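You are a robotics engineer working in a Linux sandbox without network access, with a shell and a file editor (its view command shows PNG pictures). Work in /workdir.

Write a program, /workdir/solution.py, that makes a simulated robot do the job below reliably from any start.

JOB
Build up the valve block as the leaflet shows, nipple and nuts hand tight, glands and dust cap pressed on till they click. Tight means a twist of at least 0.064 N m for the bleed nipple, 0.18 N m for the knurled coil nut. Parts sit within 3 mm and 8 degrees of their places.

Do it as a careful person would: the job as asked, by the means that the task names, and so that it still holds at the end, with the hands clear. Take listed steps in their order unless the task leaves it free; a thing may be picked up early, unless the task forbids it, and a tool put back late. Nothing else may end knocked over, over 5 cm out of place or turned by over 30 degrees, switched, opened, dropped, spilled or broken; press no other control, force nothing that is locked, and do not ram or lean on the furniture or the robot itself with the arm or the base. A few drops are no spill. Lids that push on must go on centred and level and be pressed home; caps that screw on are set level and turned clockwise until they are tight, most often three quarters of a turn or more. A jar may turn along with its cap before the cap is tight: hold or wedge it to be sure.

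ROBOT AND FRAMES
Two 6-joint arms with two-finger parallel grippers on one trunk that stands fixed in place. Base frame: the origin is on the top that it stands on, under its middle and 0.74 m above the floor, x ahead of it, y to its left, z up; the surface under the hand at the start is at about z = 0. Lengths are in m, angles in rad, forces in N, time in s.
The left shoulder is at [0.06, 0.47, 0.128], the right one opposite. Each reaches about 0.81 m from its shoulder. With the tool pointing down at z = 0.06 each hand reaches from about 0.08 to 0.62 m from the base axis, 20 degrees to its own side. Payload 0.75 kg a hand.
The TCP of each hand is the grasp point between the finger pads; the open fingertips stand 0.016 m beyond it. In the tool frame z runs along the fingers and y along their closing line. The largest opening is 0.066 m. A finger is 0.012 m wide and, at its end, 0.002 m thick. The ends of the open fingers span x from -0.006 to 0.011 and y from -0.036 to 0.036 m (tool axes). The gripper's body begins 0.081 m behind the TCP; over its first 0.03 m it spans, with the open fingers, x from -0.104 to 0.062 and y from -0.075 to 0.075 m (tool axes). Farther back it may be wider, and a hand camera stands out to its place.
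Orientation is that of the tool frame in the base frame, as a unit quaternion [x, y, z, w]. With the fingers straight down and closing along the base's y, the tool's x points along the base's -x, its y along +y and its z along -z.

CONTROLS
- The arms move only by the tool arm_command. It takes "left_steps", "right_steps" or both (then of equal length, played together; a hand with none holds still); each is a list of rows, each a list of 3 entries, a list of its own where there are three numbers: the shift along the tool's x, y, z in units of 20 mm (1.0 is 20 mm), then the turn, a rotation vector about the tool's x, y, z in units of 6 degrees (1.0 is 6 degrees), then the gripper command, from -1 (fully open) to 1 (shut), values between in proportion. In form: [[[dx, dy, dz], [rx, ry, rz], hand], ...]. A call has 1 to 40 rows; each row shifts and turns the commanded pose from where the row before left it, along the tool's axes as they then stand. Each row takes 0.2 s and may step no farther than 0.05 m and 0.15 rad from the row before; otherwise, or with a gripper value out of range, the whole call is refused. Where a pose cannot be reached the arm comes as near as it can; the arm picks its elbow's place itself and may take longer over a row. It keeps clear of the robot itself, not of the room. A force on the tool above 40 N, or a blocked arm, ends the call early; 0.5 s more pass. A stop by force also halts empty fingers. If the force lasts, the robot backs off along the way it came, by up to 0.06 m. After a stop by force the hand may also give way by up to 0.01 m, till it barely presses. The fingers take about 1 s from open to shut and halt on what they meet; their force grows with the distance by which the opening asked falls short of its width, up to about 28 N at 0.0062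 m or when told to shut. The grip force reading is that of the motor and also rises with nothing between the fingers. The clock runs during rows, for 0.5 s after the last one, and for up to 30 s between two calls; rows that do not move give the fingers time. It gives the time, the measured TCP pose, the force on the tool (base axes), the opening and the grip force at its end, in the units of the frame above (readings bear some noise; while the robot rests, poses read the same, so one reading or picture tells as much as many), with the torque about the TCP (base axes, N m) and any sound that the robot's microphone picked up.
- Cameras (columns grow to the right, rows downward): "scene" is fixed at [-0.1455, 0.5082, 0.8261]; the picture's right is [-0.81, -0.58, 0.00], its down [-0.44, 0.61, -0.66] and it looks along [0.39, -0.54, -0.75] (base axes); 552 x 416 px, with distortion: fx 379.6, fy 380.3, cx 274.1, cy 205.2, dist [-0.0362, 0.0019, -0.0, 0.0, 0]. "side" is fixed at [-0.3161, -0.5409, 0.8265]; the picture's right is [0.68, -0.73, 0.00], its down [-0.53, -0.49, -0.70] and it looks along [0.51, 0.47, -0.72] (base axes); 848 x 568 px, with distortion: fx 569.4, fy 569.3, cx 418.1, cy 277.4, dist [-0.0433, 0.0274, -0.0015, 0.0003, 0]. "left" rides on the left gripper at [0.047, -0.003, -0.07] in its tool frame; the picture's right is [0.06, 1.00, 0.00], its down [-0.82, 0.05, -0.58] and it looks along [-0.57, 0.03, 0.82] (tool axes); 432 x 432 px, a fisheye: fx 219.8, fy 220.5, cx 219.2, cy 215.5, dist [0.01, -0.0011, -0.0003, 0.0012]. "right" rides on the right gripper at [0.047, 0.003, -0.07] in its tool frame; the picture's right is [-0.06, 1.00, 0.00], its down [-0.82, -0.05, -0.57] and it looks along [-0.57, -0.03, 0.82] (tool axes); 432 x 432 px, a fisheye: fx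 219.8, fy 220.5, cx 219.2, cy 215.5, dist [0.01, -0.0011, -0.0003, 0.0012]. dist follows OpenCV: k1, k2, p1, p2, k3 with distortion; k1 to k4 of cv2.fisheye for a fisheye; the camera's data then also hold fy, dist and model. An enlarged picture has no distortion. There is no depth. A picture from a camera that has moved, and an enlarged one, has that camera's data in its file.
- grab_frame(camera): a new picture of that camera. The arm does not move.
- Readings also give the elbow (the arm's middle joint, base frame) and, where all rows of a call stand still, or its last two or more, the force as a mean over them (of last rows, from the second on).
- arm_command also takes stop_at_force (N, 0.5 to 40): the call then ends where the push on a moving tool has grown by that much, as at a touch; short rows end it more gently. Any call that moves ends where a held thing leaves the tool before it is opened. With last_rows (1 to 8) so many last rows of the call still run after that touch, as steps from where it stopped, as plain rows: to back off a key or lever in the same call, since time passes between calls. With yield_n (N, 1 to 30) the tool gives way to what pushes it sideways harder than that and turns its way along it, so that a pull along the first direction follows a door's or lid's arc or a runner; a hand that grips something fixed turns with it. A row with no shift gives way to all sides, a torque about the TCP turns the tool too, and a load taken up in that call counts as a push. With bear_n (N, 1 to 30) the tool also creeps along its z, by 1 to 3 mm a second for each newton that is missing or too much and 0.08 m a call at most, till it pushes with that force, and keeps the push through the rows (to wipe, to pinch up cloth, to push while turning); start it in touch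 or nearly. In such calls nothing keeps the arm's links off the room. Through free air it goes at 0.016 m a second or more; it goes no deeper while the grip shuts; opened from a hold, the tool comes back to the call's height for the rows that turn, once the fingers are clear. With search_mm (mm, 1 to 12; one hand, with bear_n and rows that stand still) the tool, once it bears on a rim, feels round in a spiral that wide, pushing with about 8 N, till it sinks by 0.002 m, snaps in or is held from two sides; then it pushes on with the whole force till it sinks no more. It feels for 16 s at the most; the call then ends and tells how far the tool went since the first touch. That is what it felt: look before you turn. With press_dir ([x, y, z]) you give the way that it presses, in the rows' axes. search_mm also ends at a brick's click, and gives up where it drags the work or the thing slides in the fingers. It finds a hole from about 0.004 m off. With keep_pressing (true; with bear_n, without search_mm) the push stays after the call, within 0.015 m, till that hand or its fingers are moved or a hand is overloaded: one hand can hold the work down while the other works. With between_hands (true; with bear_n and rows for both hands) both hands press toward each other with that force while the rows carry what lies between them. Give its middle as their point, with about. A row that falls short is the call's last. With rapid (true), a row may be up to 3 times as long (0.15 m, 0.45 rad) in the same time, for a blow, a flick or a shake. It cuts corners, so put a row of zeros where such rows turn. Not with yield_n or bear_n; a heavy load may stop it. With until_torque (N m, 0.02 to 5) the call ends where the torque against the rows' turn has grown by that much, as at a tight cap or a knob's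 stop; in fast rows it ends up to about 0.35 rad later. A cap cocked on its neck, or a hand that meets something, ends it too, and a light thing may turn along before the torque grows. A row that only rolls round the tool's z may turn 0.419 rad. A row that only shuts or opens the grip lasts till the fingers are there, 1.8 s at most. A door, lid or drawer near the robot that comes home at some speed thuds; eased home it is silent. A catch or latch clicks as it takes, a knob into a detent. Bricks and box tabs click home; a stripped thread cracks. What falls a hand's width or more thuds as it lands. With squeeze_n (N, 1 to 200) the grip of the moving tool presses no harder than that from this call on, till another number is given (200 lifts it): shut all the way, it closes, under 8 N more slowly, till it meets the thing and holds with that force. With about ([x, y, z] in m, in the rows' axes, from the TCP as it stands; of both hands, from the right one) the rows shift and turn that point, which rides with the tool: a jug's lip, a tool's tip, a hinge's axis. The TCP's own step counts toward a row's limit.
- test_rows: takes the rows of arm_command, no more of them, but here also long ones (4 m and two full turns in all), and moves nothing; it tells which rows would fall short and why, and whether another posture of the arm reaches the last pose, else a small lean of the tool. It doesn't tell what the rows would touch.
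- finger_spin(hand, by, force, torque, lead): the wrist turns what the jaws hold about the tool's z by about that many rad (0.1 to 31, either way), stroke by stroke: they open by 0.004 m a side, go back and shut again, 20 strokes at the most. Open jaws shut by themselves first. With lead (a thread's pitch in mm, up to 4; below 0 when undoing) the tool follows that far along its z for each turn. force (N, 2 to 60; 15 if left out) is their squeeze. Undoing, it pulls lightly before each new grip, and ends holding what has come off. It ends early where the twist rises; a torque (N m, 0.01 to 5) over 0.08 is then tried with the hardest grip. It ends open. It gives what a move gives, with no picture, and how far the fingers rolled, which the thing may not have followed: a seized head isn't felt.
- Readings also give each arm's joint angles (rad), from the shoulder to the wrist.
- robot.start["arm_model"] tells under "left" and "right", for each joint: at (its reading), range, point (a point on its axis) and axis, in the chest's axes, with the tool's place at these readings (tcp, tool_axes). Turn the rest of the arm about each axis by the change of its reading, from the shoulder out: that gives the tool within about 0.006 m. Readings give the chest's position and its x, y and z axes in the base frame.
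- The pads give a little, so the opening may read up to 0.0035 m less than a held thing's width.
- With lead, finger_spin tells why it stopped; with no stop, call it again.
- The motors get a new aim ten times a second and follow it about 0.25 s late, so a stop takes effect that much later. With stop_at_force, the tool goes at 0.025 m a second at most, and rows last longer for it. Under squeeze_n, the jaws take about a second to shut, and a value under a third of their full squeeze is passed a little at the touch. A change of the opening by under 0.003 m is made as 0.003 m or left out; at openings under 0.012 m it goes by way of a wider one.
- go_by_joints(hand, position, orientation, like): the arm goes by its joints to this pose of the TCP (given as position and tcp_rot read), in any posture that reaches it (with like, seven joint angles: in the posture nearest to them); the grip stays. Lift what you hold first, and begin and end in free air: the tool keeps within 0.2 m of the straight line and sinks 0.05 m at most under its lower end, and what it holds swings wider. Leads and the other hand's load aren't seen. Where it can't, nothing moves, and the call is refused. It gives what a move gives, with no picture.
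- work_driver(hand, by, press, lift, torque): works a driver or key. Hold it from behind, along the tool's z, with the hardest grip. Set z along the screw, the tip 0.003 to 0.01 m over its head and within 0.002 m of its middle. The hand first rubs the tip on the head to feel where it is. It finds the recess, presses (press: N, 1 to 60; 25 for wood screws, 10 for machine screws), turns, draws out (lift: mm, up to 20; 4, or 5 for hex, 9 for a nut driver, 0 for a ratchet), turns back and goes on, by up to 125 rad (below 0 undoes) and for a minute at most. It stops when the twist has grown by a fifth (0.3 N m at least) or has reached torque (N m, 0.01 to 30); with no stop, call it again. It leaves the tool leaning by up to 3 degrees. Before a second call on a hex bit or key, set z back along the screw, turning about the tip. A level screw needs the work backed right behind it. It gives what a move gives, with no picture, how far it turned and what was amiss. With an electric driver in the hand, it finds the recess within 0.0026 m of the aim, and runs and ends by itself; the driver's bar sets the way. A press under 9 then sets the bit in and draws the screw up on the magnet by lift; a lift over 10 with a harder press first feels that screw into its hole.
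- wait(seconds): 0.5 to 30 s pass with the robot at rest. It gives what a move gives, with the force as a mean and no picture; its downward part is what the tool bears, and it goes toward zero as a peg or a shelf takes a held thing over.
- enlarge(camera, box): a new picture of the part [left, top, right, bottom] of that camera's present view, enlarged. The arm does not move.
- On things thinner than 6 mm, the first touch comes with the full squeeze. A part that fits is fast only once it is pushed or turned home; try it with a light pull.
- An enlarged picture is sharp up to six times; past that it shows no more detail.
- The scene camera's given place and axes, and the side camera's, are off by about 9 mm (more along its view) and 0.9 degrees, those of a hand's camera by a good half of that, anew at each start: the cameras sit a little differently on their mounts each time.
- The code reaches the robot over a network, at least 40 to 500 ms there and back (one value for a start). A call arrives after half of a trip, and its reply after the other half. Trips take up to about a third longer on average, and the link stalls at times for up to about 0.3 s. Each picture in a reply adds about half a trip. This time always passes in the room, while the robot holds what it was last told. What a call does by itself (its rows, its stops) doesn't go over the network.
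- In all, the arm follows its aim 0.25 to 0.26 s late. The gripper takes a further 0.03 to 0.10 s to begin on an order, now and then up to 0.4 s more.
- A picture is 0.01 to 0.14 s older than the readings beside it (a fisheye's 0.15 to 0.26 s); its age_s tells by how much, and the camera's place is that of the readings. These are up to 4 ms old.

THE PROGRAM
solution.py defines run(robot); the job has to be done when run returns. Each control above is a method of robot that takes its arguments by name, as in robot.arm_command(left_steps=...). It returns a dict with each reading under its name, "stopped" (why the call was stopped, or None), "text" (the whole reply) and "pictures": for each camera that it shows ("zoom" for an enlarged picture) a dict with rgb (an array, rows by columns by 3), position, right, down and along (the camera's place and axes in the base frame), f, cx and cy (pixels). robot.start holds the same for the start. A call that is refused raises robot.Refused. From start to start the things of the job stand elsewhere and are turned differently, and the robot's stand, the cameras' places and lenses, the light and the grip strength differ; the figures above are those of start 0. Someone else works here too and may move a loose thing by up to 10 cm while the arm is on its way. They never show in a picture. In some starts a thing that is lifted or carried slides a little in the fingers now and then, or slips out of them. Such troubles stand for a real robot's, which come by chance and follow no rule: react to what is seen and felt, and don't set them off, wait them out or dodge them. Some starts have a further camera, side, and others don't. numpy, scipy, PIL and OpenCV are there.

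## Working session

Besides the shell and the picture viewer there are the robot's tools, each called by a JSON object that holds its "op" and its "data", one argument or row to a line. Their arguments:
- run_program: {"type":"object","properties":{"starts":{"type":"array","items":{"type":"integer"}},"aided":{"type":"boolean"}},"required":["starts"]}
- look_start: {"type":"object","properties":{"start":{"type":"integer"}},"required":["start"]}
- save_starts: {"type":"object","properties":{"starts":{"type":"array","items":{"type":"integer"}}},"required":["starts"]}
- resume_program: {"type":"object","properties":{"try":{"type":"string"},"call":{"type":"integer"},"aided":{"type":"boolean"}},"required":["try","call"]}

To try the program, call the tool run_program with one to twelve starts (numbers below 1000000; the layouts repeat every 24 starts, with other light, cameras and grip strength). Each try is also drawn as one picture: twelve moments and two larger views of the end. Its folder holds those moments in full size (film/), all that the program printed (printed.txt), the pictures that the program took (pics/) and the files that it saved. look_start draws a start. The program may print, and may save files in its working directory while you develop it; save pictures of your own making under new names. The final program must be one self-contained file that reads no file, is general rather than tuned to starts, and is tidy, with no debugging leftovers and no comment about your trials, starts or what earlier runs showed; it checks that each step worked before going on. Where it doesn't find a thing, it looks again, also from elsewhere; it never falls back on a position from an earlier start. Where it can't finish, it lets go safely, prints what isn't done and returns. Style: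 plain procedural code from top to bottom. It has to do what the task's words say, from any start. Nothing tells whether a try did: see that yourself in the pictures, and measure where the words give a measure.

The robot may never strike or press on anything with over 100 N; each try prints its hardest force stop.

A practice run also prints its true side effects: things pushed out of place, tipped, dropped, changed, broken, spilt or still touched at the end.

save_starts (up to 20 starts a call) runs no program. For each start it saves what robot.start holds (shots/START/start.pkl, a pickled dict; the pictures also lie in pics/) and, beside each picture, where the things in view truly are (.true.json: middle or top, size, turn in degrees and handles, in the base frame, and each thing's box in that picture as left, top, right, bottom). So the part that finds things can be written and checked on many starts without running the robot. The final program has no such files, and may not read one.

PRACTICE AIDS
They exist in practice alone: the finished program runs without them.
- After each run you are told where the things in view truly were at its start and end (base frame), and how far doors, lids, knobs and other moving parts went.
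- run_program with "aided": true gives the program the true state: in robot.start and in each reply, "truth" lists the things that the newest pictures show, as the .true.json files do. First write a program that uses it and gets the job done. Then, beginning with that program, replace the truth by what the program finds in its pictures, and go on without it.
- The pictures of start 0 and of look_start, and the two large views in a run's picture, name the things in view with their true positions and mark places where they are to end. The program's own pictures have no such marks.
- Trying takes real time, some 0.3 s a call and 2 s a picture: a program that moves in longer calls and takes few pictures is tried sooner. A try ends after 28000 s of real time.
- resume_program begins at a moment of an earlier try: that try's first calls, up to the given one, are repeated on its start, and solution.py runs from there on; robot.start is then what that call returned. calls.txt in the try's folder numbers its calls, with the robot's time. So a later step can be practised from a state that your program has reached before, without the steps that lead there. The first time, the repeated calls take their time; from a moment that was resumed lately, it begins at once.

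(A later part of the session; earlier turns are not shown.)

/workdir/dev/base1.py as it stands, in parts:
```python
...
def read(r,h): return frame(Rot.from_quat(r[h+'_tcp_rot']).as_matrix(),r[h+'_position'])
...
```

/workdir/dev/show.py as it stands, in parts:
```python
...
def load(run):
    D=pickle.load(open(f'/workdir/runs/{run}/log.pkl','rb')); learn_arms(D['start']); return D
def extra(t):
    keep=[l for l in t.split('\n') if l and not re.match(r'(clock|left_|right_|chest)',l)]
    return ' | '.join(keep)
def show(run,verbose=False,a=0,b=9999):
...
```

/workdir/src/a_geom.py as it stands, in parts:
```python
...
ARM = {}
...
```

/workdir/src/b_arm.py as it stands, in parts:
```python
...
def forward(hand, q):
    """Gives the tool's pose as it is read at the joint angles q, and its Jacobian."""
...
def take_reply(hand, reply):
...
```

```bash
cd /workdir; python3 dev/show.py 008_start2; python3 dev/show.py 008_start4
```

```text
3 arm_command right joints allow a turn about the tool's z of: [2.094, -3.84]
4 arm_command left joints allow a turn about the tool's z of: [4.189, -1.745]
6 arm_command left joints allow a turn about the tool's z of: [5.411, -0.698]
8 arm_command left joints allow a turn about the tool's z of: [4.538, -1.571]
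10 arm_command left joints allow a turn about the tool's z of: [3.316, -2.618]
12 arm_command left joints allow a turn about the tool's z of: [2.967, -2.967]
14 arm_command left joints allow a turn about the tool's z of: [2.443, -3.491]
16 arm_command left joints allow a turn about the tool's z of: [2.094, -3.84]
18 arm_command left joints allow a turn about the tool's z of: [0.524, -5.411]
20 arm_command left joints allow a turn about the tool's z of: [1.047, -4.887]
22 arm_command left joints allow a turn about the tool's z of: [3.491, -2.443]
24 arm_command left joints allow a turn about the tool's z of: [3.491, -2.443]
25 arm_command right joints allow a turn about the tool's z of: [1.745, -4.189]
27 arm_command right joints allow a turn about the tool's z of: [0.698, -5.236]
29 arm_command right joints allow a turn about the tool's z of: [1.571, -4.363]
31 arm_command right joints allow a turn about the tool's z of: [2.618, -3.316]
33 arm_command right joints allow a turn about the tool's z of: [2.967, -2.967]
35 arm_command right joints allow a turn about the tool's z of: [3.491, -2.443]
37 arm_command right joints allow a turn about the tool's z of: [4.014, -2.094]
39 arm_command right joints allow a turn about the tool's z of: [5.411, -0.524]
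41 arm_command right joints allow a turn about the tool's z of: [5.061, -1.047]
43 arm_command right joints allow a turn about the tool's z of: [2.443, -3.491]
45 arm_command right joints allow a turn about the tool's z of: [2.269, -3.665]
48 arm_command right joints allow a turn about the tool's z of: [2.094, -4.014]
51 arm_command right joints allow a turn about the tool's z of: [1.571, -4.538]
54 arm_command right joints allow a turn about the tool's z of: [2.094, -4.014]
55 arm_command left joints allow a turn about the tool's z of: [3.665, -2.269]
58 arm_command left joints allow a turn about the tool's z of: [4.014, -1.92]
61 arm_command left joints allow a turn about the tool's z of: [4.538, -1.396]
63 --- survey
64 arm_command left joints allow a turn about the tool's z of: [2.793, -3.316]
65 look kind=plunger pose=[ 271.9  127.8   12.1   -0.    -0.  -110.1] share=0.80
65 plan kind=plunger cost=0.60 hand=left lean=-0.12 take=4.19 put=4.71
66 arm_command left joints allow a turn about the tool's z of: [1.745, -4.189]
67 arm_command left joints allow a turn about the tool's z of: [1.745, -4.189]
68 arm_command left joints allow a turn about the tool's z of: [1.745, -4.189]
68 grip kind=plunger m0=[0.4 1.  0.6] m1=[0.5 0.4 1.1] width=8.7 held=[ 6.5 -0.1 51.1]
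69 arm_command left joints allow a turn about the tool's z of: [1.745, -4.189]
70 arm_command left joints allow a turn about the tool's z of: [2.618, -3.316]
71 held kind=plunger share=0.52 change=[ 0.3  0.4  0.1  0.7  0.2 -0. ]
72 block share=0.92 change=[-0.8  0.2 -0.2  0.   0.  -0.1]
73 arm_command left joints allow a turn about the tool's z of: [2.618, -3.316]
74 arm_command left joints allow a turn about the tool's z of: [2.618, -3.316]
75 arm_command left joints allow a turn about the tool's z of: [2.618, -3.316]
76 arm_command left joints allow a turn about the tool's z of: [2.618, -3.316]
77 arm_command left joints allow a turn about the tool's z of: [2.618, -3.316]
78 arm_command left joints allow a turn about the tool's z of: [2.618, -3.316]
79 arm_command left joints allow a turn about the tool's z of: [2.618, -3.316]
80 arm_command left joints allow a turn about the tool's z of: [2.618, -3.316]
81 arm_command left joints allow a turn about the tool's z of: [2.618, -3.316]
81 enter miss=[-0.9 -0.1 -5. ] gap=[-0.5  0.  -1.5] F=[ 2.1 -3.7  3. ]
82 arm_command left joints allow a turn about the tool's z of: [2.618, -3.316]
82 lower to=78.0 gap=[ 0.8  0.2 79.9] F=[  4.1 -11.9   1.5]
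83 arm_command left joints allow a turn about the tool's z of: [2.618, -3.316]
83 lower to=74.0 gap=[ 0.8  0.  76. ] F=[  3.5 -13.8   2.4]
84 arm_command left joints allow a turn about the tool's z of: [2.618, -3.316]
84 lower to=70.0 gap=[ 0.7  0.1 71.6] F=[  3.7 -13.3   1.7]
85 arm_command left joints allow a turn about the tool's z of: [2.618, -3.316]
85 lower to=66.0 gap=[ 0.4  0.2 66.9] F=[  4.  -13.8   1.6]
86 arm_command left joints allow a turn about the tool's z of: [2.618, -3.316]
86 lower to=62.0 gap=[ 0.7 -0.4 66.7] F=[  3.4 -10.8   5.7]
87 arm_command left joints allow a turn about the tool's z of: [2.618, -3.316]
87 lower to=58.0 gap=[ 0.8 -0.5 66.5] F=[ 0.6 -0.4 12.5]
88 arm_command left joints allow a turn about the tool's z of: [2.618, -3.316]
89 arm_command left joints allow a turn about the tool's z of: [2.618, -3.316]
90 arm_command left joints allow a turn about the tool's z of: [2.618, -3.316]
91 arm_command left joints allow a turn about the tool's z of: [2.618, -3.316]
92 after kind=plunger
92 --- plunger
93 arm_command left joints allow a turn about the tool's z of: [2.618, -3.316]
94 look kind=plunger pose=[ 288.4  164.4   12.1   -0.     0.  -110.5] share=0.78
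94 plan kind=plunger cost=0.14 hand=left lean=0 take=4.19 put=4.19
95 arm_command left joints allow a turn about the tool's z of: [1.745, -4.189]
96 arm_command left joints allow a turn about the tool's z of: [1.745, -4.189]
97 arm_command left joints allow a turn about the tool's z of: [1.745, -4.189]
98 arm_command left joints allow a turn about the tool's z of: [1.745, -4.189]
99 arm_command left joints allow a turn about the tool's z of: [1.745, -4.189]
99 grip kind=plunger m0=[1.  0.1 0.9] m1=[ 0.2 -0.3  0.5] width=8.7 held=[ 3.3 -0.  50.5]
100 arm_command left joints allow a turn about the tool's z of: [1.745, -4.189]
101 arm_command left joints allow a turn about the tool's z of: [2.094, -3.84]
102 held kind=plunger share=0.65 change=[ 0.7  0.3  0.2  0.  -0.  -0. ]
103 block share=0.98 change=[ 0.2  0.4 -0.1  0.   0.  -0. ]
104 arm_command left joints allow a turn about the tool's z of: [2.094, -3.84]
105 arm_command left joints allow a turn about the tool's z of: [2.094, -3.84]
106 arm_command left joints allow a turn about the tool's z of: [2.094, -3.84]
107 arm_command left joints allow a turn about the tool's z of: [2.094, -3.84]
108 arm_command left joints allow a turn about the tool's z of: [2.094, -3.84]
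109 arm_command left joints allow a turn about the tool's z of: [2.094, -3.84]
110 arm_command left joints allow a turn about the tool's z of: [2.094, -3.84]
111 arm_command left joints allow a turn about the tool's z of: [2.094, -3.84]
112 arm_command left joints allow a turn about the tool's z of: [2.094, -3.84]
112 enter miss=[ 0.6 -0.6  1.1] gap=[ 0.2  0.2 -5. ] F=[-2.7  6.9 -2.1]
113 arm_command left joints allow a turn about the tool's z of: [2.094, -3.84]
113 lower to=78.0 gap=[ 0.5  0.1 78.8] F=[ 2.3 -5.7  2. ]
114 arm_command left joints allow a turn about the tool's z of: [2.094, -3.84]
114 lower to=74.0 gap=[ 0.3 -0.1 74.8] F=[ 1.2 -2.5  2.8]
115 arm_command left joints allow a turn about the tool's z of: [2.094, -3.84]
115 lower to=70.0 gap=[ 0.3  0.  70.7] F=[ 0.6 -0.8  3.7]
116 arm_command left joints allow a turn about the tool's z of: [2.094, -3.84]
116 lower to=66.0 gap=[ 0.2 -0.5 66.9] F=[ 1.  -0.6  7.5]
117 arm_command left joints allow a turn about the tool's z of: [2.094, -3.84]
117 lower to=62.0 gap=[ 0.5 -1.  66.8] F=[ 0.4 -0.9 13.9]
118 arm_command left joints allow a turn about the tool's z of: [2.094, -3.84]
118 lower to=58.0 gap=[ 0.6 -1.1 66.9] F=[-0.2  2.1 18.1]
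119 arm_command left joints allow a turn about the tool's z of: [2.094, -3.84]
120 arm_command left joints allow a turn about the tool's z of: [2.094, -3.84]
121 arm_command left joints allow a turn about the tool's z of: [2.094, -3.84]
122 arm_command left joints allow a turn about the tool's z of: [2.094, -3.84]
123 after kind=plunger
123 --- plunger
124 arm_command left joints allow a turn about the tool's z of: [2.094, -3.84]
125 arm_command right joints allow a turn about the tool's z of: [2.967, -3.142]
126 look kind=seal pose=[ 294.6 -201.2   30.2   -0.    -0.   -91.3] share=0.81
126 plan kind=seal cost=0.27 hand=right lean=0 take=1.05 put=1.31
127 arm_command right joints allow a turn about the tool's z of: [3.316, -2.793]
128 arm_command right joints allow a turn about the tool's z of: [3.316, -2.793]
129 arm_command right joints allow a turn about the tool's z of: [3.316, -2.793]
129 grip kind=seal m0=[0.9 0.5 0.4] m1=[ 0.1  0.1 -0.2] width=27.5 held=[ 2.6 -0.  13.3]
130 arm_command right joints allow a turn about the tool's z of: [3.316, -2.793]
131 arm_command right joints allow a turn about the tool's z of: [2.967, -2.967]
132 held kind=seal share=0.41 change=[ 1.2 -0.1  0.6 -0.1 -0.2  0. ]
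133 block share=0.92 change=[ 0.2 -0.7 -0.6  0.1 -0.1 -0.1]
134 arm_command right joints allow a turn about the tool's z of: [2.967, -2.967]
135 arm_command right joints allow a turn about the tool's z of: [2.967, -2.967]
136 arm_command right joints allow a turn about the tool's z of: [2.967, -2.967]
137 arm_command right joints allow a turn about the tool's z of: [2.967, -2.967]
138 arm_command right joints allow a turn about the tool's z of: [2.967, -2.967]
139 arm_command right joints allow a turn about the tool's z of: [2.967, -2.967]
140 arm_command right joints allow a turn about the tool's z of: [2.967, -2.967]
141 arm_command right joints allow a turn about the tool's z of: [2.967, -2.967]
142 arm_command right joints allow a turn about the tool's z of: [2.967, -2.967]
142 enter miss=[-1.  -0.1  1.9] gap=[-1.1 -0.7 -1.3] F=[ -3.  -12.4  -0.9]
143 arm_command right joints allow a turn about the tool's z of: [2.967, -2.967] | stopped in row 7 (right hand): the held thing left the tool; the commanded pose is now the measured one
143 lower to=64.0 gap=[ 0.7 -0.3 79.1] F=[0.9 2.7 1.2]
144 arm_command right joints allow a turn about the tool's z of: [2.967, -2.967] | stopped in row 6 (right hand): the held thing left the tool; the commanded pose is now the measured one
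144 lower to=60.0 gap=[ 0.4 -0.7 63.1] F=[-0.1  0.2  1.4]
145 arm_command right joints allow a turn about the tool's z of: [2.967, -2.967]
145 lower to=56.0 gap=[-0.1 -0.6 56.5] F=[1.5 3.5 5.4]
146 arm_command right joints allow a turn about the tool's z of: [2.967, -2.967]
146 lower to=52.0 gap=[ 0.  -0.2 55.1] F=[-1.8 -4.3  6.3]
147 arm_command right joints allow a turn about the tool's z of: [2.967, -2.967]
147 lower to=48.0 gap=[ 0.2 -0.  52.6] F=[ -2.8 -10.3   7.4]
148 arm_command right joints allow a turn about the tool's z of: [2.967, -2.967]
148 lower to=44.0 gap=[ 0.2  0.  52.6] F=[-0.2 -0.7 17.1]
149 arm_command right joints allow a turn about the tool's z of: [2.967, -2.967]
150 arm_command right joints allow a turn about the tool's z of: [2.967, -2.967]
151 arm_command right joints allow a turn about the tool's z of: [2.967, -2.967]
152 arm_command right joints allow a turn about the tool's z of: [2.967, -2.967]
154 arm_command right joints allow a turn about the tool's z of: [2.967, -2.967]
155 after kind=seal
155 --- seal
156 arm_command right joints allow a turn about the tool's z of: [2.967, -2.967]
157 look kind=seal pose=[ 298.8 -256.8   30.1   -0.    -0.   -90.2] share=0.29
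3 arm_command right joints allow a turn about the tool's z of: [2.094, -3.84]
4 arm_command left joints allow a turn about the tool's z of: [4.189, -1.745]
6 arm_command left joints allow a turn about the tool's z of: [5.411, -0.698]
8 arm_command left joints allow a turn about the tool's z of: [4.363, -1.571]
10 arm_command left joints allow a turn about the tool's z of: [3.491, -2.618]
12 arm_command left joints allow a turn about the tool's z of: [2.967, -2.967]
14 arm_command left joints allow a turn about the tool's z of: [2.618, -3.491]
16 arm_command left joints allow a turn about the tool's z of: [2.094, -3.84]
18 arm_command left joints allow a turn about the tool's z of: [0.698, -5.236]
20 arm_command left joints allow a turn about the tool's z of: [1.222, -4.887]
22 arm_command left joints allow a turn about the tool's z of: [3.665, -2.269]
24 arm_command left joints allow a turn about the tool's z of: [3.491, -2.443]
25 arm_command right joints allow a turn about the tool's z of: [1.745, -4.189]
27 arm_command right joints allow a turn about the tool's z of: [0.698, -5.411]
29 arm_command right joints allow a turn about the tool's z of: [1.571, -4.538]
31 arm_command right joints allow a turn about the tool's z of: [2.618, -3.316]
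33 arm_command right joints allow a turn about the tool's z of: [2.967, -2.967]
35 arm_command right joints allow a turn about the tool's z of: [3.491, -2.443]
37 arm_command right joints allow a turn about the tool's z of: [3.84, -2.094]
39 arm_command right joints allow a turn about the tool's z of: [5.411, -0.524]
41 arm_command right joints allow a turn about the tool's z of: [4.887, -1.047]
43 arm_command right joints allow a turn about the tool's z of: [2.443, -3.665]
45 arm_command right joints allow a turn about the tool's z of: [2.269, -3.665]
48 arm_command right joints allow a turn about the tool's z of: [1.92, -4.014]
51 arm_command right joints allow a turn about the tool's z of: [1.396, -4.538]
54 arm_command right joints allow a turn about the tool's z of: [1.92, -4.014]
55 arm_command left joints allow a turn about the tool's z of: [3.665, -2.269]
58 arm_command left joints allow a turn about the tool's z of: [4.014, -1.92]
61 arm_command left joints allow a turn about the tool's z of: [4.538, -1.396]
63 --- survey
64 arm_command left joints allow a turn about the tool's z of: [3.491, -2.618]
65 look kind=plunger pose=[241.4 121.   12.   -0.   -0.1 -73.3] share=0.61
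65 plan kind=plunger cost=0.02 hand=left lean=0 take=4.97 put=4.97
66 arm_command left joints allow a turn about the tool's z of: [2.793, -3.142]
67 arm_command left joints allow a turn about the tool's z of: [2.793, -3.142]
68 arm_command left joints allow a turn about the tool's z of: [2.793, -3.142]
68 grip kind=plunger m0=[-0.3 -0.8  0.2] m1=[-0.1 -0.6 -0.2] width=8.8 held=[ 2.8  0.1 48.5]
69 arm_command left joints allow a turn about the tool's z of: [2.793, -3.142]
70 arm_command left joints allow a turn about the tool's z of: [2.967, -2.967]
71 held kind=plunger share=0.63 change=[-0.4  0.6 -0.  -0.5  0.3  0. ]
72 block share=0.87 change=[-0.5  0.7 -0.4  0.1  0.   0.1]
73 arm_command left joints allow a turn about the tool's z of: [2.967, -2.967]
74 arm_command left joints allow a turn about the tool's z of: [2.967, -2.967]
75 arm_command left joints allow a turn about the tool's z of: [2.967, -2.967]
76 arm_command left joints allow a turn about the tool's z of: [2.967, -2.967]
77 arm_command left joints allow a turn about the tool's z of: [2.967, -2.967]
78 arm_command left joints allow a turn about the tool's z of: [2.967, -2.967]
79 arm_command left joints allow a turn about the tool's z of: [2.967, -2.967]
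80 arm_command left joints allow a turn about the tool's z of: [2.967, -2.967]
81 arm_command left joints allow a turn about the tool's z of: [2.967, -2.967]
81 enter miss=[-0.3 -0.4 -1.9] gap=[-0.6  0.6 -2.6] F=[-1.7  5.1  0. ]
82 arm_command left joints allow a turn about the tool's z of: [2.967, -2.967]
82 lower to=78.0 gap=[-0.2 -0.3 77.1] F=[ 0.  -1.8  1.7]
83 arm_command left joints allow a turn about the tool's z of: [2.967, -2.967]
83 lower to=74.0 gap=[-0.  -0.5 77. ] F=[-0.1 -0.9  1.8]
84 arm_command left joints allow a turn about the tool's z of: [2.967, -2.967]
84 lower to=70.0 gap=[-0.1 -0.3 71.6] F=[ 0.  -3.9  1.9]
85 arm_command left joints allow a turn about the tool's z of: [2.967, -2.967]
85 lower to=66.0 gap=[-0.1 -0.5 69.3] F=[ 0.3 -1.3  6.7]
86 arm_command left joints allow a turn about the tool's z of: [2.967, -2.967]
86 lower to=62.0 gap=[-0.  -0.9 69.4] F=[ 1.2 -5.4 13.1]
87 arm_command left joints allow a turn about the tool's z of: [2.967, -2.967]
88 arm_command left joints allow a turn about the tool's z of: [2.967, -2.967]
89 arm_command left joints allow a turn about the tool's z of: [2.967, -2.967]
90 arm_command left joints allow a turn about the tool's z of: [2.967, -2.967]
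91 after kind=plunger
91 --- plunger
92 arm_command left joints allow a turn about the tool's z of: [2.967, -2.967]
93 arm_command right joints allow a turn about the tool's z of: [2.793, -3.142]
94 look kind=seal pose=[ 299.9 -158.    29.9   -0.    -0.   -89. ] share=0.84
94 plan kind=seal cost=0.25 hand=right lean=0 take=1.05 put=1.31
95 arm_command right joints allow a turn about the tool's z of: [3.142, -2.793]
96 arm_command right joints allow a turn about the tool's z of: [3.142, -2.793]
97 arm_command right joints allow a turn about the tool's z of: [3.142, -2.793]
97 grip kind=seal m0=[ 0.2 -0.3 -0.5] m1=[0.4 0.2 0.9] width=27.5 held=[ 2.9  0.  14.8]
98 arm_command right joints allow a turn about the tool's z of: [3.142, -2.793]
99 arm_command right joints allow a turn about the tool's z of: [2.967, -2.967]
100 held kind=seal share=0.40 change=[-0.3  0.   0.2 -0.1 -0.   0. ]
101 block share=0.90 change=[-0.1 -0.  -0.3  0.  -0.  -0.2]
102 arm_command right joints allow a turn about the tool's z of: [2.967, -2.967]
103 arm_command right joints allow a turn about the tool's z of: [2.967, -2.967]
103 enter miss=[0.5 0.  0.8] gap=[-0.5  0.4 -3.1] F=[-2.5 -6.4  2.2]
104 arm_command right joints allow a turn about the tool's z of: [2.967, -2.967]
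104 lower to=64.0 gap=[ 0.3  1.4 67.4] F=[0.7 2.6 4.1]
105 arm_command right joints allow a turn about the tool's z of: [2.967, -2.967]
105 lower to=60.0 gap=[ 0.4  1.6 62.2] F=[0.  1.8 3.2]
106 arm_command right joints allow a turn about the tool's z of: [2.967, -2.967]
106 lower to=56.0 gap=[ 0.3  1.6 58.3] F=[-0.1 -0.7  3.6]
107 arm_command right joints allow a turn about the tool's z of: [2.967, -2.967]
107 lower to=52.0 gap=[-0.   1.7 54.5] F=[-0.4 -0.8  4.3]
108 arm_command right joints allow a turn about the tool's z of: [2.967, -2.967]
108 lower to=48.0 gap=[ 0.2  1.7 51. ] F=[0.7 0.9 7.5]
109 arm_command right joints allow a turn about the tool's z of: [2.967, -2.967]
109 lower to=44.0 gap=[ 0.3  1.7 51. ] F=[-2.5 -6.7 13. ]
110 arm_command right joints allow a turn about the tool's z of: [2.967, -2.967]
111 arm_command right joints allow a turn about the tool's z of: [2.967, -2.967]
112 arm_command right joints allow a turn about the tool's z of: [2.967, -2.967]
113 arm_command right joints allow a turn about the tool's z of: [2.967, -2.967]
114 after kind=seal
114 --- seal
115 arm_command right joints allow a turn about the tool's z of: [3.316, -2.618]
116 look kind=coil pose=[ 161.8 -197.     0.3    0.1    0.  -115.7] share=0.76
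116 plan kind=coil cost=1.30 hand=right lean=0 take=-4.11 put=-3.65
117 arm_command right joints allow a turn about the tool's z of: [4.014, -2.094]
118 arm_command right joints allow a turn about the tool's z of: [4.014, -2.094]
119 arm_command right joints allow a turn about the tool's z of: [4.014, -2.094]
120 arm_command right joints allow a turn about the tool's z of: [4.014, -2.094]
121 arm_command right joints allow a turn about the tool's z of: [4.014, -2.094]
121 grip kind=coil m0=[-0.   0.4 -1. ] m1=[ 1.  -0.6  0. ] width=37.6 held=[ 2.8  0.  37.7]
122 arm_command right joints allow a turn about the tool's z of: [4.014, -2.094]
123 arm_command right joints allow a turn about the tool's z of: [4.363, -1.571]
124 held kind=coil share=0.65 change=[3.  0.  0.6 0.1 0.1 1.3]
125 block share=0.79 change=[ 0.5 -0.1 -0.1  0.   0.  -0.1]
126 arm_command right joints allow a turn about the tool's z of: [4.363, -1.571]
127 arm_command right joints allow a turn about the tool's z of: [4.363, -1.571]
128 arm_command right joints allow a turn about the tool's z of: [4.363, -1.571]
129 arm_command right joints allow a turn about the tool's z of: [4.363, -1.571]
130 arm_command right joints allow a turn about the tool's z of: [4.363, -1.571]
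131 arm_command right joints allow a turn about the tool's z of: [4.363, -1.571]
132 arm_command right joints allow a turn about the tool's z of: [4.363, -1.571]
133 arm_command right joints allow a turn about the tool's z of: [4.363, -1.571]
134 arm_command right joints allow a turn about the tool's z of: [4.363, -1.571]
134 enter miss=[-0.1  0.3 -0. ] gap=[-1.2  0.6 -1.7] F=[-1.6 -4.2 -0.1]
135 arm_command right joints allow a turn about the tool's z of: [4.363, -1.571]
135 lower to=69.0 gap=[ 0.3  1.4 72.1] F=[1.3 2.3 0.9]
136 arm_command right joints allow a turn about the tool's z of: [4.363, -1.571]
136 lower to=65.0 gap=[ 0.1  1.6 67.9] F=[-0.2 -0.8  0.7]
137 arm_command right joints allow a turn about the tool's z of: [4.363, -1.571]
137 lower to=61.0 gap=[-0.1  0.9 62.4] F=[-1.5 -3.3 -1.1]
138 arm_command right joints allow a turn about the tool's z of: [4.363, -1.571]
138 lower to=57.0 gap=[-0.2  1.7 58.4] F=[-0.7 -2.2 -0.5]
139 arm_command right joints allow a turn about the tool's z of: [4.363, -1.571]
139 lower to=53.0 gap=[ 0.3  1.8 56.3] F=[0.2 2.1 1.6]
140 arm_command right joints allow a turn about the tool's z of: [4.363, -1.571]
140 lower to=49.0 gap=[-0.   2.1 55.3] F=[-0.7 -0.2  8.6]
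141 arm_command right joints allow a turn about the tool's z of: [4.363, -1.571]
142 arm_command right joints allow a turn about the tool's z of: [4.363, -1.571]
143 arm_command right joints allow a turn about the tool's z of: [4.363, -1.571]
144 arm_command right joints allow a turn about the tool's z of: [4.363, -1.571]
145 after kind=coil
145 --- coil
146 arm_command right joints allow a turn about the tool's z of: [4.363, -1.571]
147 look kind=nut pose=[  94.6 -249.6    0.    -0.     0.   -85. ] share=0.69
147 plan kind=nut cost=0.39 hand=right lean=0 take=2.88 put=2.09
148 arm_command right joints allow a turn about the tool's z of: [4.538, -1.571]
149 arm_command right joints allow a turn about the tool's z of: [4.538, -1.571]
150 arm_command right joints allow a turn about the tool's z of: [4.538, -1.571]
151 arm_command right joints allow a turn about the tool's z of: [4.538, -1.571]
152 arm_command right joints allow a turn about the tool's z of: [4.538, -1.571]
153 arm_command right joints allow a turn about the tool's z of: [4.538, -1.571]
153 grip kind=nut m0=[0.1 1.9 1.5] m1=[-0.3  0.5 -0.5] width=24.5 held=[ 3.9  0.  19.5]
154 arm_command right joints allow a turn about the tool's z of: [4.538, -1.571]
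155 arm_command right joints allow a turn about the tool's z of: [3.84, -2.094]
156 held kind=nut share=0.48 change=[ 2.5 -0.2 -0.   0.1  1.1  0. ]
157 block share=0.88 change=[ 0.1 -0.4 -0.3 -0.  -0.  -0.2]
158 arm_command right joints allow a turn about the tool's z of: [3.84, -2.094]
159 arm_command right joints allow a turn about the tool's z of: [3.84, -2.094]
160 arm_command right joints allow a turn about the tool's z of: [3.84, -2.094]
161 arm_command right joints allow a turn about the tool's z of: [3.84, -2.094]
162 arm_command right joints allow a turn about the tool's z of: [3.84, -2.094]
163 arm_command right joints allow a turn about the tool's z of: [3.84, -2.094]
163 enter miss=[-0.5 -0.1 -0.7] gap=[ 0.6  0.4 -1.2] F=[-0.9  0.2  2.8]
164 arm_command right joints allow a turn about the tool's z of: [3.84, -2.094]
164 bear f=3 z=99.2 F=[0.8 3.3 5.9]
165 arm_command right joints allow a turn about the tool's z of: [3.84, -2.094]
165 bear f=6 z=99.2 F=[ 1.   4.9 10. ]
166 after kind=nut
166 --- spin
167 finger_spin fingers rolled: 3.526 | strokes: 4
167 spin z=101.5
169 finger_spin fingers rolled: 5.934 | strokes: 6
169 spin z=100.0
171 finger_spin fingers rolled: 11.711 | strokes: 6
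171 spin z=96.5
173 arm_command right joints allow a turn about the tool's z of: [0.349, -5.585]
174 arm_command right joints allow a turn about the tool's z of: [0.349, -5.585]
175 arm_command right joints allow a turn about the tool's z of: [0.349, -5.585]
176 arm_command right joints allow a turn about the tool's z of: [0.349, -5.585]
178 arm_command right joints allow a turn about the tool's z of: [0.349, -5.76]
179 after kind=nut
179 --- nut
```

```bash
cd /workdir; sed -i "s/(clock|left_|right_|chest)/(clock|left_|right_|chest|left joints allow|right joints allow)/" dev/show.py
cat > t23.py <<'E'
exec(open('dev/show.py').read().split("if __name__")[0])
for run,nm in(('008_start4','knurled'),('008_start6','bleed')):
    D=load(run)
    for l in D['log']:
        if l['what']=='call' and l['name']=='finger_spin': print(l['args'],l['out']['clock'],extra(l['out']['text']),l['out'][l['args']['hand']+'_wrist_torque'],l['out'][l['args']['hand']+'_joint angles'])
        if l['what']=='call' and l['call']>72 and l['out'].get('truth'):
            for t in l['out']['truth']:
                if nm in t['name'] and t['centre'][2]>.045: print(l['call'],t)
D=load('008_start2'); L=[l for l in D['log'] if l['what']=='call']
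for a,b,h in((73,81,'left'),(104,112,'left'),(134,142,'right')):
    for i in range(a-1,b):
        l=L[i]; take_reply(h,l['out']); nxt=L[i+1]['aim'][h]
        if i==a-1: q0=ARM[h]['q']; print(q0.round(2).tolist())
        print(l['call'],(ARM[h]['q']-q0)*1000,(nxt-q0)*1000,(forward(h,ARM[h]['q'])[0][:3,3]-forward(h,q0)[0][:3,3])*1000)
E
python3 t23.py
```

```text
155 {'name': 'knurled coil nut', 'centre': [0.202, -0.017, 0.128], 'size': [0.026, 0.026, 0.022], 'yaw': -132.0, 'tilt': 0, 'foot_top_z': [0.117, 0.139]}
156 {'name': 'knurled coil nut', 'centre': [0.202, -0.017, 0.128], 'size': [0.026, 0.026, 0.022], 'yaw': -132.0, 'tilt': 0, 'foot_top_z': [0.117, 0.139]}
157 {'name': 'knurled coil nut', 'centre': [0.202, -0.017, 0.128], 'size': [0.026, 0.026, 0.022], 'yaw': -132.0, 'tilt': 0, 'foot_top_z': [0.116, 0.139]}
158 {'name': 'knurled coil nut', 'centre': [0.2, -0.017, 0.119], 'size': [0.026, 0.026, 0.022], 'yaw': -132.0, 'tilt': 2, 'foot_top_z': [0.108, 0.131]}
159 {'name': 'knurled coil nut', 'centre': [0.2, -0.018, 0.118], 'size': [0.026, 0.026, 0.022], 'yaw': -132.0, 'tilt': 2, 'foot_top_z': [0.107, 0.129]}
160 {'name': 'knurled coil nut', 'centre': [0.201, -0.017, 0.119], 'size': [0.026, 0.026, 0.022], 'yaw': -132.0, 'tilt': 2, 'foot_top_z': [0.107, 0.13]}
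161 {'name': 'knurled coil nut', 'centre': [0.2, -0.017, 0.119], 'size': [0.026, 0.026, 0.022], 'yaw': -132.0, 'tilt': 2, 'foot_top_z': [0.107, 0.131]}
162 {'name': 'knurled coil nut', 'centre': [0.2, -0.017, 0.117], 'size': [0.026, 0.026, 0.022], 'yaw': -131.0, 'tilt': 2, 'foot_top_z': [0.106, 0.129]}
163 {'name': 'knurled coil nut', 'centre': [0.2, -0.015, 0.113], 'size': [0.026, 0.026, 0.022], 'yaw': -134.0, 'tilt': 1, 'foot_top_z': [0.101, 0.124]}
164 {'name': 'knurled coil nut', 'centre': [0.2, -0.015, 0.111], 'size': [0.026, 0.026, 0.022], 'yaw': -134.0, 'tilt': 0, 'foot_top_z': [0.1, 0.122]}
165 {'name': 'knurled coil nut', 'centre': [0.2, -0.015, 0.111], 'size': [0.026, 0.026, 0.022], 'yaw': -134.0, 'tilt': 0, 'foot_top_z': [0.1, 0.122]}
166 {'name': 'knurled coil nut', 'centre': [0.2, -0.015, 0.111], 'size': [0.026, 0.026, 0.022], 'yaw': -134.0, 'tilt': 0, 'foot_top_z': [0.1, 0.122]}
{'hand': 'right', 'by': 15, 'force': 15, 'torque': 0.2, 'lead': 1.5} 339.8 fingers rolled: 3.526 | strokes: 4 [0.09, -0.01, -0.01] [1.248, 0.442, 0.0, 1.299, 0.04, 1.429, 2.908]
167 {'name': 'knurled coil nut', 'centre': [0.2, -0.015, 0.11], 'size': [0.026, 0.026, 0.022], 'yaw': 25.0, 'tilt': 0, 'foot_top_z': [0.099, 0.121]}
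168 {'name': 'knurled coil nut', 'centre': [0.2, -0.015, 0.11], 'size': [0.026, 0.026, 0.022], 'yaw': 25.0, 'tilt': 0, 'foot_top_z': [0.099, 0.121]}
{'hand': 'right', 'by': 15, 'force': 15, 'torque': 0.3, 'lead': 1.5} 405.4 fingers rolled: 5.934 | strokes: 6 [0.12, -0.09, 0.03] [1.248, 0.456, 0.0, 1.283, 0.045, 1.447, 2.522]
169 {'name': 'knurled coil nut', 'centre': [0.2, -0.015, 0.109], 'size': [0.026, 0.026, 0.022], 'yaw': 48.0, 'tilt': 0, 'foot_top_z': [0.098, 0.12]}
170 {'name': 'knurled coil nut', 'centre': [0.2, -0.015, 0.109], 'size': [0.026, 0.026, 0.022], 'yaw': 48.0, 'tilt': 0, 'foot_top_z': [0.098, 0.12]}
{'hand': 'right', 'by': 15, 'force': 15, 'torque': 0.45, 'lead': 1.5} 471.2 fingers rolled: 11.711 | strokes: 6 [0.14, -0.12, 0.01] [1.248, 0.459, 0.0, 1.29, 0.044, 1.443, 2.66]
171 {'name': 'knurled coil nut', 'centre': [0.2, -0.015, 0.106], 'size': [0.026, 0.026, 0.022], 'yaw': 95.0, 'tilt': 0, 'foot_top_z': [0.095, 0.117]}
172 {'name': 'knurled coil nut', 'centre': [0.2, -0.015, 0.106], 'size': [0.026, 0.026, 0.022], 'yaw': 95.0, 'tilt': 0, 'foot_top_z': [0.095, 0.117]}
173 {'name': 'knurled coil nut', 'centre': [0.2, -0.015, 0.106], 'size': [0.026, 0.026, 0.022], 'yaw': 95.0, 'tilt': 0, 'foot_top_z': [0.095, 0.117]}
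174 {'name': 'knurled coil nut', 'centre': [0.2, -0.015, 0.106], 'size': [0.026, 0.026, 0.022], 'yaw': 95.0, 'tilt': 0, 'foot_top_z': [0.095, 0.117]}
175 {'name': 'knurled coil nut', 'centre': [0.2, -0.015, 0.106], 'size': [0.026, 0.026, 0.022], 'yaw': 95.0, 'tilt': 0, 'foot_top_z': [0.095, 0.117]}
176 {'name': 'knurled coil nut', 'centre': [0.2, -0.015, 0.106], 'size': [0.026, 0.026, 0.022], 'yaw': 95.0, 'tilt': 0, 'foot_top_z': [0.095, 0.117]}
177 {'name': 'knurled coil nut', 'centre': [0.2, -0.015, 0.106], 'size': [0.026, 0.026, 0.022], 'yaw': 95.0, 'tilt': 0, 'foot_top_z': [0.095, 0.117]}
178 {'name': 'knurled coil nut', 'centre': [0.2, -0.015, 0.106], 'size': [0.026, 0.026, 0.022], 'yaw': 95.0, 'tilt': 0, 'foot_top_z': [0.095, 0.117]}
179 {'name': 'knurled coil nut', 'centre': [0.2, -0.015, 0.106], 'size': [0.026, 0.026, 0.022], 'yaw': 95.0, 'tilt': 0, 'foot_top_z': [0.095, 0.117]}
73 {'name': 'bleed nipple', 'centre': [0.148, -0.073, 0.078], 'size': [0.014, 0.016, 0.032], 'yaw': -30.0, 'tilt': 0, 'foot_top_z': [0.062, 0.094]}
74 {'name': 'bleed nipple', 'centre': [0.148, -0.073, 0.078], 'size': [0.014, 0.016, 0.032], 'yaw': -30.0, 'tilt': 0, 'foot_top_z': [0.061, 0.094]}
75 {'name': 'bleed nipple', 'centre': [0.148, -0.073, 0.077], 'size': [0.014, 0.016, 0.032], 'yaw': -30.0, 'tilt': 0, 'foot_top_z': [0.061, 0.093]}
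76 {'name': 'bleed nipple', 'centre': [0.15, -0.072, 0.066], 'size': [0.014, 0.016, 0.032], 'yaw': -30.0, 'tilt': 0, 'foot_top_z': [0.05, 0.082]}
77 {'name': 'bleed nipple', 'centre': [0.151, -0.072, 0.066], 'size': [0.014, 0.016, 0.032], 'yaw': -30.0, 'tilt': 0, 'foot_top_z': [0.05, 0.082]}
78 {'name': 'bleed nipple', 'centre': [0.151, -0.071, 0.066], 'size': [0.014, 0.016, 0.032], 'yaw': -30.0, 'tilt': 0, 'foot_top_z': [0.05, 0.082]}
79 {'name': 'bleed nipple', 'centre': [0.15, -0.074, 0.07], 'size': [0.014, 0.016, 0.032], 'yaw': -30.0, 'tilt': 1, 'foot_top_z': [0.054, 0.086]}
80 {'name': 'bleed nipple', 'centre': [0.15, -0.072, 0.067], 'size': [0.014, 0.016, 0.032], 'yaw': -30.0, 'tilt': 0, 'foot_top_z': [0.051, 0.083]}
81 {'name': 'bleed nipple', 'centre': [0.15, -0.073, 0.07], 'size': [0.014, 0.016, 0.032], 'yaw': -30.0, 'tilt': 1, 'foot_top_z': [0.054, 0.086]}
82 {'name': 'bleed nipple', 'centre': [0.151, -0.071, 0.066], 'size': [0.014, 0.016, 0.032], 'yaw': -30.0, 'tilt': 0, 'foot_top_z': [0.05, 0.082]}
83 {'name': 'bleed nipple', 'centre': [0.151, -0.071, 0.067], 'size': [0.014, 0.016, 0.032], 'yaw': -30.0, 'tilt': 1, 'foot_top_z': [0.051, 0.083]}
84 {'name': 'bleed nipple', 'centre': [0.15, -0.071, 0.063], 'size': [0.014, 0.016, 0.032], 'yaw': -30.0, 'tilt': 1, 'foot_top_z': [0.047, 0.079]}
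85 {'name': 'bleed nipple', 'centre': [0.15, -0.071, 0.063], 'size': [0.014, 0.016, 0.032], 'yaw': -30.0, 'tilt': 1, 'foot_top_z': [0.047, 0.079]}
86 {'name': 'bleed nipple', 'centre': [0.15, -0.071, 0.063], 'size': [0.014, 0.016, 0.032], 'yaw': -30.0, 'tilt': 1, 'foot_top_z': [0.047, 0.079]}
87 {'name': 'bleed nipple', 'centre': [0.15, -0.071, 0.063], 'size': [0.014, 0.016, 0.032], 'yaw': -30.0, 'tilt': 1, 'foot_top_z': [0.047, 0.079]}
{'hand': 'left', 'by': 15, 'force': 15, 'torque': 0.07, 'lead': 1.5} 225.6 fingers rolled: 4.067 | strokes: 5 | stopped: the arm has no room for the strokes [-0.3, 0.01, 0.03] [1.384, 0.75, 0.0, 0.895, 0.075, 1.501, -2.398]
88 {'name': 'bleed nipple', 'centre': [0.15, -0.071, 0.062], 'size': [0.014, 0.016, 0.032], 'yaw': 83.0, 'tilt': 0, 'foot_top_z': [0.046, 0.078]}
89 {'name': 'bleed nipple', 'centre': [0.15, -0.071, 0.062], 'size': [0.014, 0.016, 0.032], 'yaw': 83.0, 'tilt': 0, 'foot_top_z': [0.046, 0.078]}
{'hand': 'left', 'by': 15, 'force': 15, 'torque': 0.12, 'lead': 1.5} 253.6 fingers rolled: 0.768 | strokes: 3 | stopped: the arm has no room for the strokes [0.23, -0.01, 0.09] [1.386, 0.752, 0.0, 0.895, 0.066, 1.506, -3.047]
90 {'name': 'bleed nipple', 'centre': [0.15, -0.071, 0.062], 'size': [0.014, 0.016, 0.032], 'yaw': 38.0, 'tilt': 0, 'foot_top_z': [0.046, 0.078]}
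91 {'name': 'bleed nipple', 'centre': [0.15, -0.071, 0.062], 'size': [0.014, 0.016, 0.032], 'yaw': 38.0, 'tilt': 0, 'foot_top_z': [0.046, 0.078]}
{'hand': 'left', 'by': 15, 'force': 15, 'torque': 0.2, 'lead': 1.5} 279.7 fingers rolled: 0.052 | strokes: 3 | stopped: the arm has no room for the strokes [0.16, 0.12, 0.04] [1.396, 0.752, 0.0, 0.895, 0.045, 1.517, -3.047]
92 {'name': 'bleed nipple', 'centre': [0.15, -0.071, 0.062], 'size': [0.014, 0.016, 0.032], 'yaw': 12.0, 'tilt': 0, 'foot_top_z': [0.046, 0.078]}
93 {'name': 'bleed nipple', 'centre': [0.15, -0.071, 0.062], 'size': [0.014, 0.016, 0.032], 'yaw': 12.0, 'tilt': 0, 'foot_top_z': [0.046, 0.078]}
{'hand': 'left', 'by': 15, 'force': 15, 'torque': 0.3, 'lead': 1.5} 316.6 fingers rolled: 0.698 | strokes: 3 | stopped: the arm has no room for the strokes [-0.19, 0.07, 0.08] [1.396, 0.75, 0.0, 0.902, 0.042, 1.51, -3.047]
94 {'name': 'bleed nipple', 'centre': [0.15, -0.071, 0.062], 'size': [0.014, 0.016, 0.032], 'yaw': -29.0, 'tilt': 0, 'foot_top_z': [0.046, 0.078]}
95 {'name': 'bleed nipple', 'centre': [0.15, -0.071, 0.062], 'size': [0.014, 0.016, 0.032], 'yaw': -29.0, 'tilt': 0, 'foot_top_z': [0.046, 0.078]}
96 {'name': 'bleed nipple', 'centre': [0.15, -0.071, 0.062], 'size': [0.014, 0.016, 0.032], 'yaw': -29.0, 'tilt': 0, 'foot_top_z': [0.046, 0.078]}
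97 {'name': 'bleed nipple', 'centre': [0.15, -0.071, 0.062], 'size': [0.014, 0.016, 0.032], 'yaw': -29.0, 'tilt': 0, 'foot_top_z': [0.046, 0.078]}
98 {'name': 'bleed nipple', 'centre': [0.15, -0.071, 0.062], 'size': [0.014, 0.016, 0.032], 'yaw': -29.0, 'tilt': 0, 'foot_top_z': [0.046, 0.078]}
99 {'name': 'bleed nipple', 'centre': [0.15, -0.071, 0.062], 'size': [0.014, 0.016, 0.032], 'yaw': -29.0, 'tilt': 0, 'foot_top_z': [0.046, 0.078]}
100 {'name': 'bleed nipple', 'centre': [0.15, -0.071, 0.062], 'size': [0.014, 0.016, 0.032], 'yaw': -29.0, 'tilt': 0, 'foot_top_z': [0.046, 0.078]}
101 {'name': 'bleed nipple', 'centre': [0.15, -0.071, 0.062], 'size': [0.014, 0.016, 0.032], 'yaw': -29.0, 'tilt': 0, 'foot_top_z': [0.046, 0.078]}
102 {'name': 'bleed nipple', 'centre': [0.15, -0.071, 0.062], 'size': [0.014, 0.016, 0.032], 'yaw': -29.0, 'tilt': 0, 'foot_top_z': [0.046, 0.078]}
103 {'name': 'bleed nipple', 'centre': [0.15, -0.071, 0.062], 'size': [0.014, 0.016, 0.032], 'yaw': -29.0, 'tilt': 0, 'foot_top_z': [0.046, 0.078]}
104 {'name': 'bleed nipple', 'centre': [0.15, -0.071, 0.062], 'size': [0.014, 0.016, 0.032], 'yaw': -29.0, 'tilt': 0, 'foot_top_z': [0.046, 0.078]}
105 {'name': 'bleed nipple', 'centre': [0.15, -0.071, 0.062], 'size': [0.014, 0.016, 0.032], 'yaw': -29.0, 'tilt': 0, 'foot_top_z': [0.046, 0.078]}
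106 {'name': 'bleed nipple', 'centre': [0.15, -0.071, 0.062], 'size': [0.014, 0.016, 0.032], 'yaw': -29.0, 'tilt': 0, 'foot_top_z': [0.046, 0.078]}
107 {'name': 'bleed nipple', 'centre': [0.15, -0.071, 0.062], 'size': [0.014, 0.016, 0.032], 'yaw': -29.0, 'tilt': 0, 'foot_top_z': [0.046, 0.078]}
108 {'name': 'bleed nipple', 'centre': [0.15, -0.071, 0.062], 'size': [0.014, 0.016, 0.032], 'yaw': -29.0, 'tilt': 0, 'foot_top_z': [0.046, 0.078]}
109 {'name': 'bleed nipple', 'centre': [0.15, -0.071, 0.062], 'size': [0.014, 0.016, 0.032], 'yaw': -29.0, 'tilt': 0, 'foot_top_z': [0.046, 0.078]}
110 {'name': 'bleed nipple', 'centre': [0.15, -0.071, 0.062], 'size': [0.014, 0.016, 0.032], 'yaw': -29.0, 'tilt': 0, 'foot_top_z': [0.046, 0.078]}
111 {'name': 'bleed nipple', 'centre': [0.15, -0.071, 0.062], 'size': [0.014, 0.016, 0.032], 'yaw': -29.0, 'tilt': 0, 'foot_top_z': [0.046, 0.078]}
112 {'name': 'bleed nipple', 'centre': [0.15, -0.071, 0.062], 'size': [0.014, 0.016, 0.032], 'yaw': -29.0, 'tilt': 0, 'foot_top_z': [0.046, 0.078]}
113 {'name': 'bleed nipple', 'centre': [0.15, -0.071, 0.062], 'size': [0.014, 0.016, 0.032], 'yaw': -29.0, 'tilt': 0, 'foot_top_z': [0.046, 0.078]}
114 {'name': 'bleed nipple', 'centre': [0.15, -0.071, 0.062], 'size': [0.014, 0.016, 0.032], 'yaw': -29.0, 'tilt': 0, 'foot_top_z': [0.046, 0.078]}
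115 {'name': 'bleed nipple', 'centre': [0.15, -0.071, 0.062], 'size': [0.014, 0.016, 0.032], 'yaw': -29.0, 'tilt': 0, 'foot_top_z': [0.046, 0.078]}
116 {'name': 'bleed nipple', 'centre': [0.15, -0.071, 0.062], 'size': [0.014, 0.016, 0.032], 'yaw': -29.0, 'tilt': 0, 'foot_top_z': [0.046, 0.078]}
117 {'name': 'bleed nipple', 'centre': [0.15, -0.071, 0.062], 'size': [0.014, 0.016, 0.032], 'yaw': -29.0, 'tilt': 0, 'foot_top_z': [0.046, 0.078]}
118 {'name': 'bleed nipple', 'centre': [0.15, -0.071, 0.062], 'size': [0.014, 0.016, 0.032], 'yaw': -29.0, 'tilt': 0, 'foot_top_z': [0.046, 0.078]}
119 {'name': 'bleed nipple', 'centre': [0.15, -0.071, 0.062], 'size': [0.014, 0.016, 0.032], 'yaw': -29.0, 'tilt': 0, 'foot_top_z': [0.046, 0.078]}
120 {'name': 'bleed nipple', 'centre': [0.15, -0.071, 0.062], 'size': [0.014, 0.016, 0.032], 'yaw': -29.0, 'tilt': 0, 'foot_top_z': [0.046, 0.078]}
121 {'name': 'bleed nipple', 'centre': [0.15, -0.071, 0.062], 'size': [0.014, 0.016, 0.032], 'yaw': -29.0, 'tilt': 0, 'foot_top_z': [0.046, 0.078]}
122 {'name': 'bleed nipple', 'centre': [0.15, -0.071, 0.062], 'size': [0.014, 0.016, 0.032], 'yaw': -29.0, 'tilt': 0, 'foot_top_z': [0.046, 0.078]}
123 {'name': 'bleed nipple', 'centre': [0.15, -0.071, 0.062], 'size': [0.014, 0.016, 0.032], 'yaw': -29.0, 'tilt': 0, 'foot_top_z': [0.046, 0.078]}
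124 {'name': 'bleed nipple', 'centre': [0.15, -0.071, 0.062], 'size': [0.014, 0.016, 0.032], 'yaw': -29.0, 'tilt': 0, 'foot_top_z': [0.046, 0.078]}
125 {'name': 'bleed nipple', 'centre': [0.15, -0.071, 0.062], 'size': [0.014, 0.016, 0.032], 'yaw': -29.0, 'tilt': 0, 'foot_top_z': [0.046, 0.078]}
126 {'name': 'bleed nipple', 'centre': [0.15, -0.071, 0.062], 'size': [0.014, 0.016, 0.032], 'yaw': -29.0, 'tilt': 0, 'foot_top_z': [0.046, 0.078]}
127 {'name': 'bleed nipple', 'centre': [0.15, -0.071, 0.062], 'size': [0.014, 0.016, 0.032], 'yaw': -29.0, 'tilt': 0, 'foot_top_z': [0.046, 0.078]}
128 {'name': 'bleed nipple', 'centre': [0.15, -0.071, 0.062], 'size': [0.014, 0.016, 0.032], 'yaw': -30.0, 'tilt': 0, 'foot_top_z': [0.046, 0.078]}
129 {'name': 'bleed nipple', 'centre': [0.15, -0.071, 0.062], 'size': [0.014, 0.016, 0.032], 'yaw': -30.0, 'tilt': 0, 'foot_top_z': [0.046, 0.078]}
130 {'name': 'bleed nipple', 'centre': [0.15, -0.071, 0.062], 'size': [0.014, 0.016, 0.032], 'yaw': -31.0, 'tilt': 0, 'foot_top_z': [0.046, 0.078]}
131 {'name': 'bleed nipple', 'centre': [0.15, -0.071, 0.062], 'size': [0.014, 0.016, 0.032], 'yaw': -31.0, 'tilt': 0, 'foot_top_z': [0.046, 0.078]}
132 {'name': 'bleed nipple', 'centre': [0.15, -0.071, 0.062], 'size': [0.014, 0.016, 0.032], 'yaw': -31.0, 'tilt': 0, 'foot_top_z': [0.046, 0.078]}
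133 {'name': 'bleed nipple', 'centre': [0.15, -0.071, 0.062], 'size': [0.014, 0.016, 0.032], 'yaw': -31.0, 'tilt': 0, 'foot_top_z': [0.046, 0.078]}
134 {'name': 'bleed nipple', 'centre': [0.15, -0.071, 0.062], 'size': [0.014, 0.016, 0.032], 'yaw': -31.0, 'tilt': 0, 'foot_top_z': [0.046, 0.078]}
135 {'name': 'bleed nipple', 'centre': [0.15, -0.071, 0.062], 'size': [0.014, 0.016, 0.032], 'yaw': -31.0, 'tilt': 0, 'foot_top_z': [0.046, 0.078]}
136 {'name': 'bleed nipple', 'centre': [0.15, -0.071, 0.062], 'size': [0.014, 0.016, 0.032], 'yaw': -31.0, 'tilt': 0, 'foot_top_z': [0.046, 0.078]}
[1.29, 0.67, 0.79, 0.1, 1.54, -0.3]
73 [0. 0. 0. 0. 0. 0.] [ -2.7 -38.9  -2.    5.1  -2.9   0.8] [0. 0. 0.]
74 [ 2.  -1.6 -1.7 -0.2 -0.1  5.8] [ -0.2 -27.9  -9.    3.1   0.1   3.3] [-1.  -0.5  1.4]
75 [-1.7 -4.8 -3.2  3.8  1.1  1.9] [ -1.3 -30.1  -7.    4.8   0.2   2.1] [ 0.2 -0.1  3.8]
76 [ 1.2 -5.1  5.6 -1.5 -2.   7.2] [ -0.6 -30.8  -4.2   4.4  -0.2   2.8] [-0.5  0.6  1. ]
77 [-3.1 -6.7  0.3  5.1 -1.7  0.1] [ -1.2 -31.2  -5.8   6.7   0.8   0.9] [0.7 0.1 3.8]
78 [ -2.  -14.1  13.9   2.1   0.    4. ] [  0.2 -30.9  -4.8   5.8   1.7   2.6] [-0.1  2.8  3.4]
79 [ 0.6 -9.1  4.4  6.9 -3.7 -0.1] [  1.1 -26.8 -10.6   6.3   1.8   2.2] [-1.8 -0.2  3.9]
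80 [ 0.8 -2.4 12.2  4.4 -8.6  3.8] [  0.7 -25.3 -11.6   4.4   3.7   4. ] [-1.4  0.1 -2.3]
81 [ 0.3 -2.4 13.8  4.  -9.1  4.2] [ 1.2 -5.3 -6.7  5.  -0.7  4.2] [-1.1  0.3 -2.8]
[1.24, 0.31, 1.39, 0.06, 1.43, -0.87]
104 [0. 0. 0. 0. 0. 0.] [ -1.5 -26.8  -8.9   1.    0.6  -1. ] [0. 0. 0.]
105 [  1.6  -1.5 -10.2  -0.3   1.3  -1.3] [  1.  -19.  -15.9   1.5   3.6  -0.3] [ 0.1 -2.2  3.7]
106 [-1.5 -0.6 -4.8 -2.1  0.4  1.9] [  0.7 -19.8 -12.2   1.5   3.1   1.2] [ 1.3 -0.6  1.7]
107 [ 0.3 -1.3  2.6  2.  -1.9 -3.3] [  2.  -21.  -11.3   2.4   3.    1. ] [-0.6  0.1 -0.2]
108 [ 1.9 -4.3  2.4 -0.3  1.2 -1.3] [  2.3 -21.9 -14.    1.3   4.    3.5] [-1.   0.6  1.2]
109 [ 3.1 -5.3 -4.6 -0.1 -0.1  6.8] [  1.9 -21.3 -16.6   1.3   3.5   5. ] [-1.  -1.3  3.7]
110 [ 0.4 -7.  -1.7 -1.6 -2.1  1.8] [  0.9 -20.2 -15.7   1.2   3.7   2.4] [ 0.3 -0.5  3.6]
111 [ 0.  -3.  -6.7 -0.1  1.7  1.7] [  1.2 -18.2 -16.3   1.9   4.8   2.3] [ 0.4 -1.1  3.4]
112 [ 0.3 20.6 -8.3  0.1  5.5  1.6] [  0.7  15.3 -18.2   2.    5.6   2.3] [ 0.3 -1.4 -6.8]
[1.29, 0.67, 0.93, 0.02, 1.56, -0.05]
134 [0. 0. 0. 0. 0. 0.] [ -1.2 -19.1   0.8  -1.2  -3.3   2.4] [0. 0. 0.]
135 [-0.1 -0.5 -4.  -1.2 -2.6 -0. ] [ -0.3 -23.2  -6.2  -0.9  -0.3   1.8] [0.7 1.2 1.5]
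136 [-0.5  2.2  3.4 -1.4 -2.5 -0.1] [ -0.4 -24.3  -2.1  -0.8   0.8   2.7] [ 0.5 -0.4 -2.2]
137 [-1.8 -1.3 13.4 -3.  -3.4  1.8] [ -0.3 -26.8  -1.7  -0.6   1.9   3.7] [ 0.9 -2.5 -3.3]
138 [-0.7 -4.8 11.9  1.6 -3.2  3.3] [  0.5 -27.6  -6.3   0.4   3.4   3.7] [-0.4 -1.7 -1. ]
139 [-1.  -5.   3.3 -1.6  3.4  3.4] [  0.7 -26.5 -10.1  -0.9   4.8   2.9] [ 0.5 -1.5  1.7]
140 [-0.4 -6.6  5.  -0.7 -2.1  0.5] [  1.  -25.4  -9.7  -0.5   3.    2.1] [ 0.2 -0.6  2. ]
141 [ 1.2 -7.5  6.4  0.  -0.6  1.8] [  1.1 -23.5 -10.1  -0.6   3.9   2.8] [-0.9 -0.9  2.1]
142 [ 0.9  9.9 -0.4  0.1  8.3  1.8] [ 1.9  5.7 -9.  -0.2  3.7  2.8] [-0.9 -1.5 -5.1]
```

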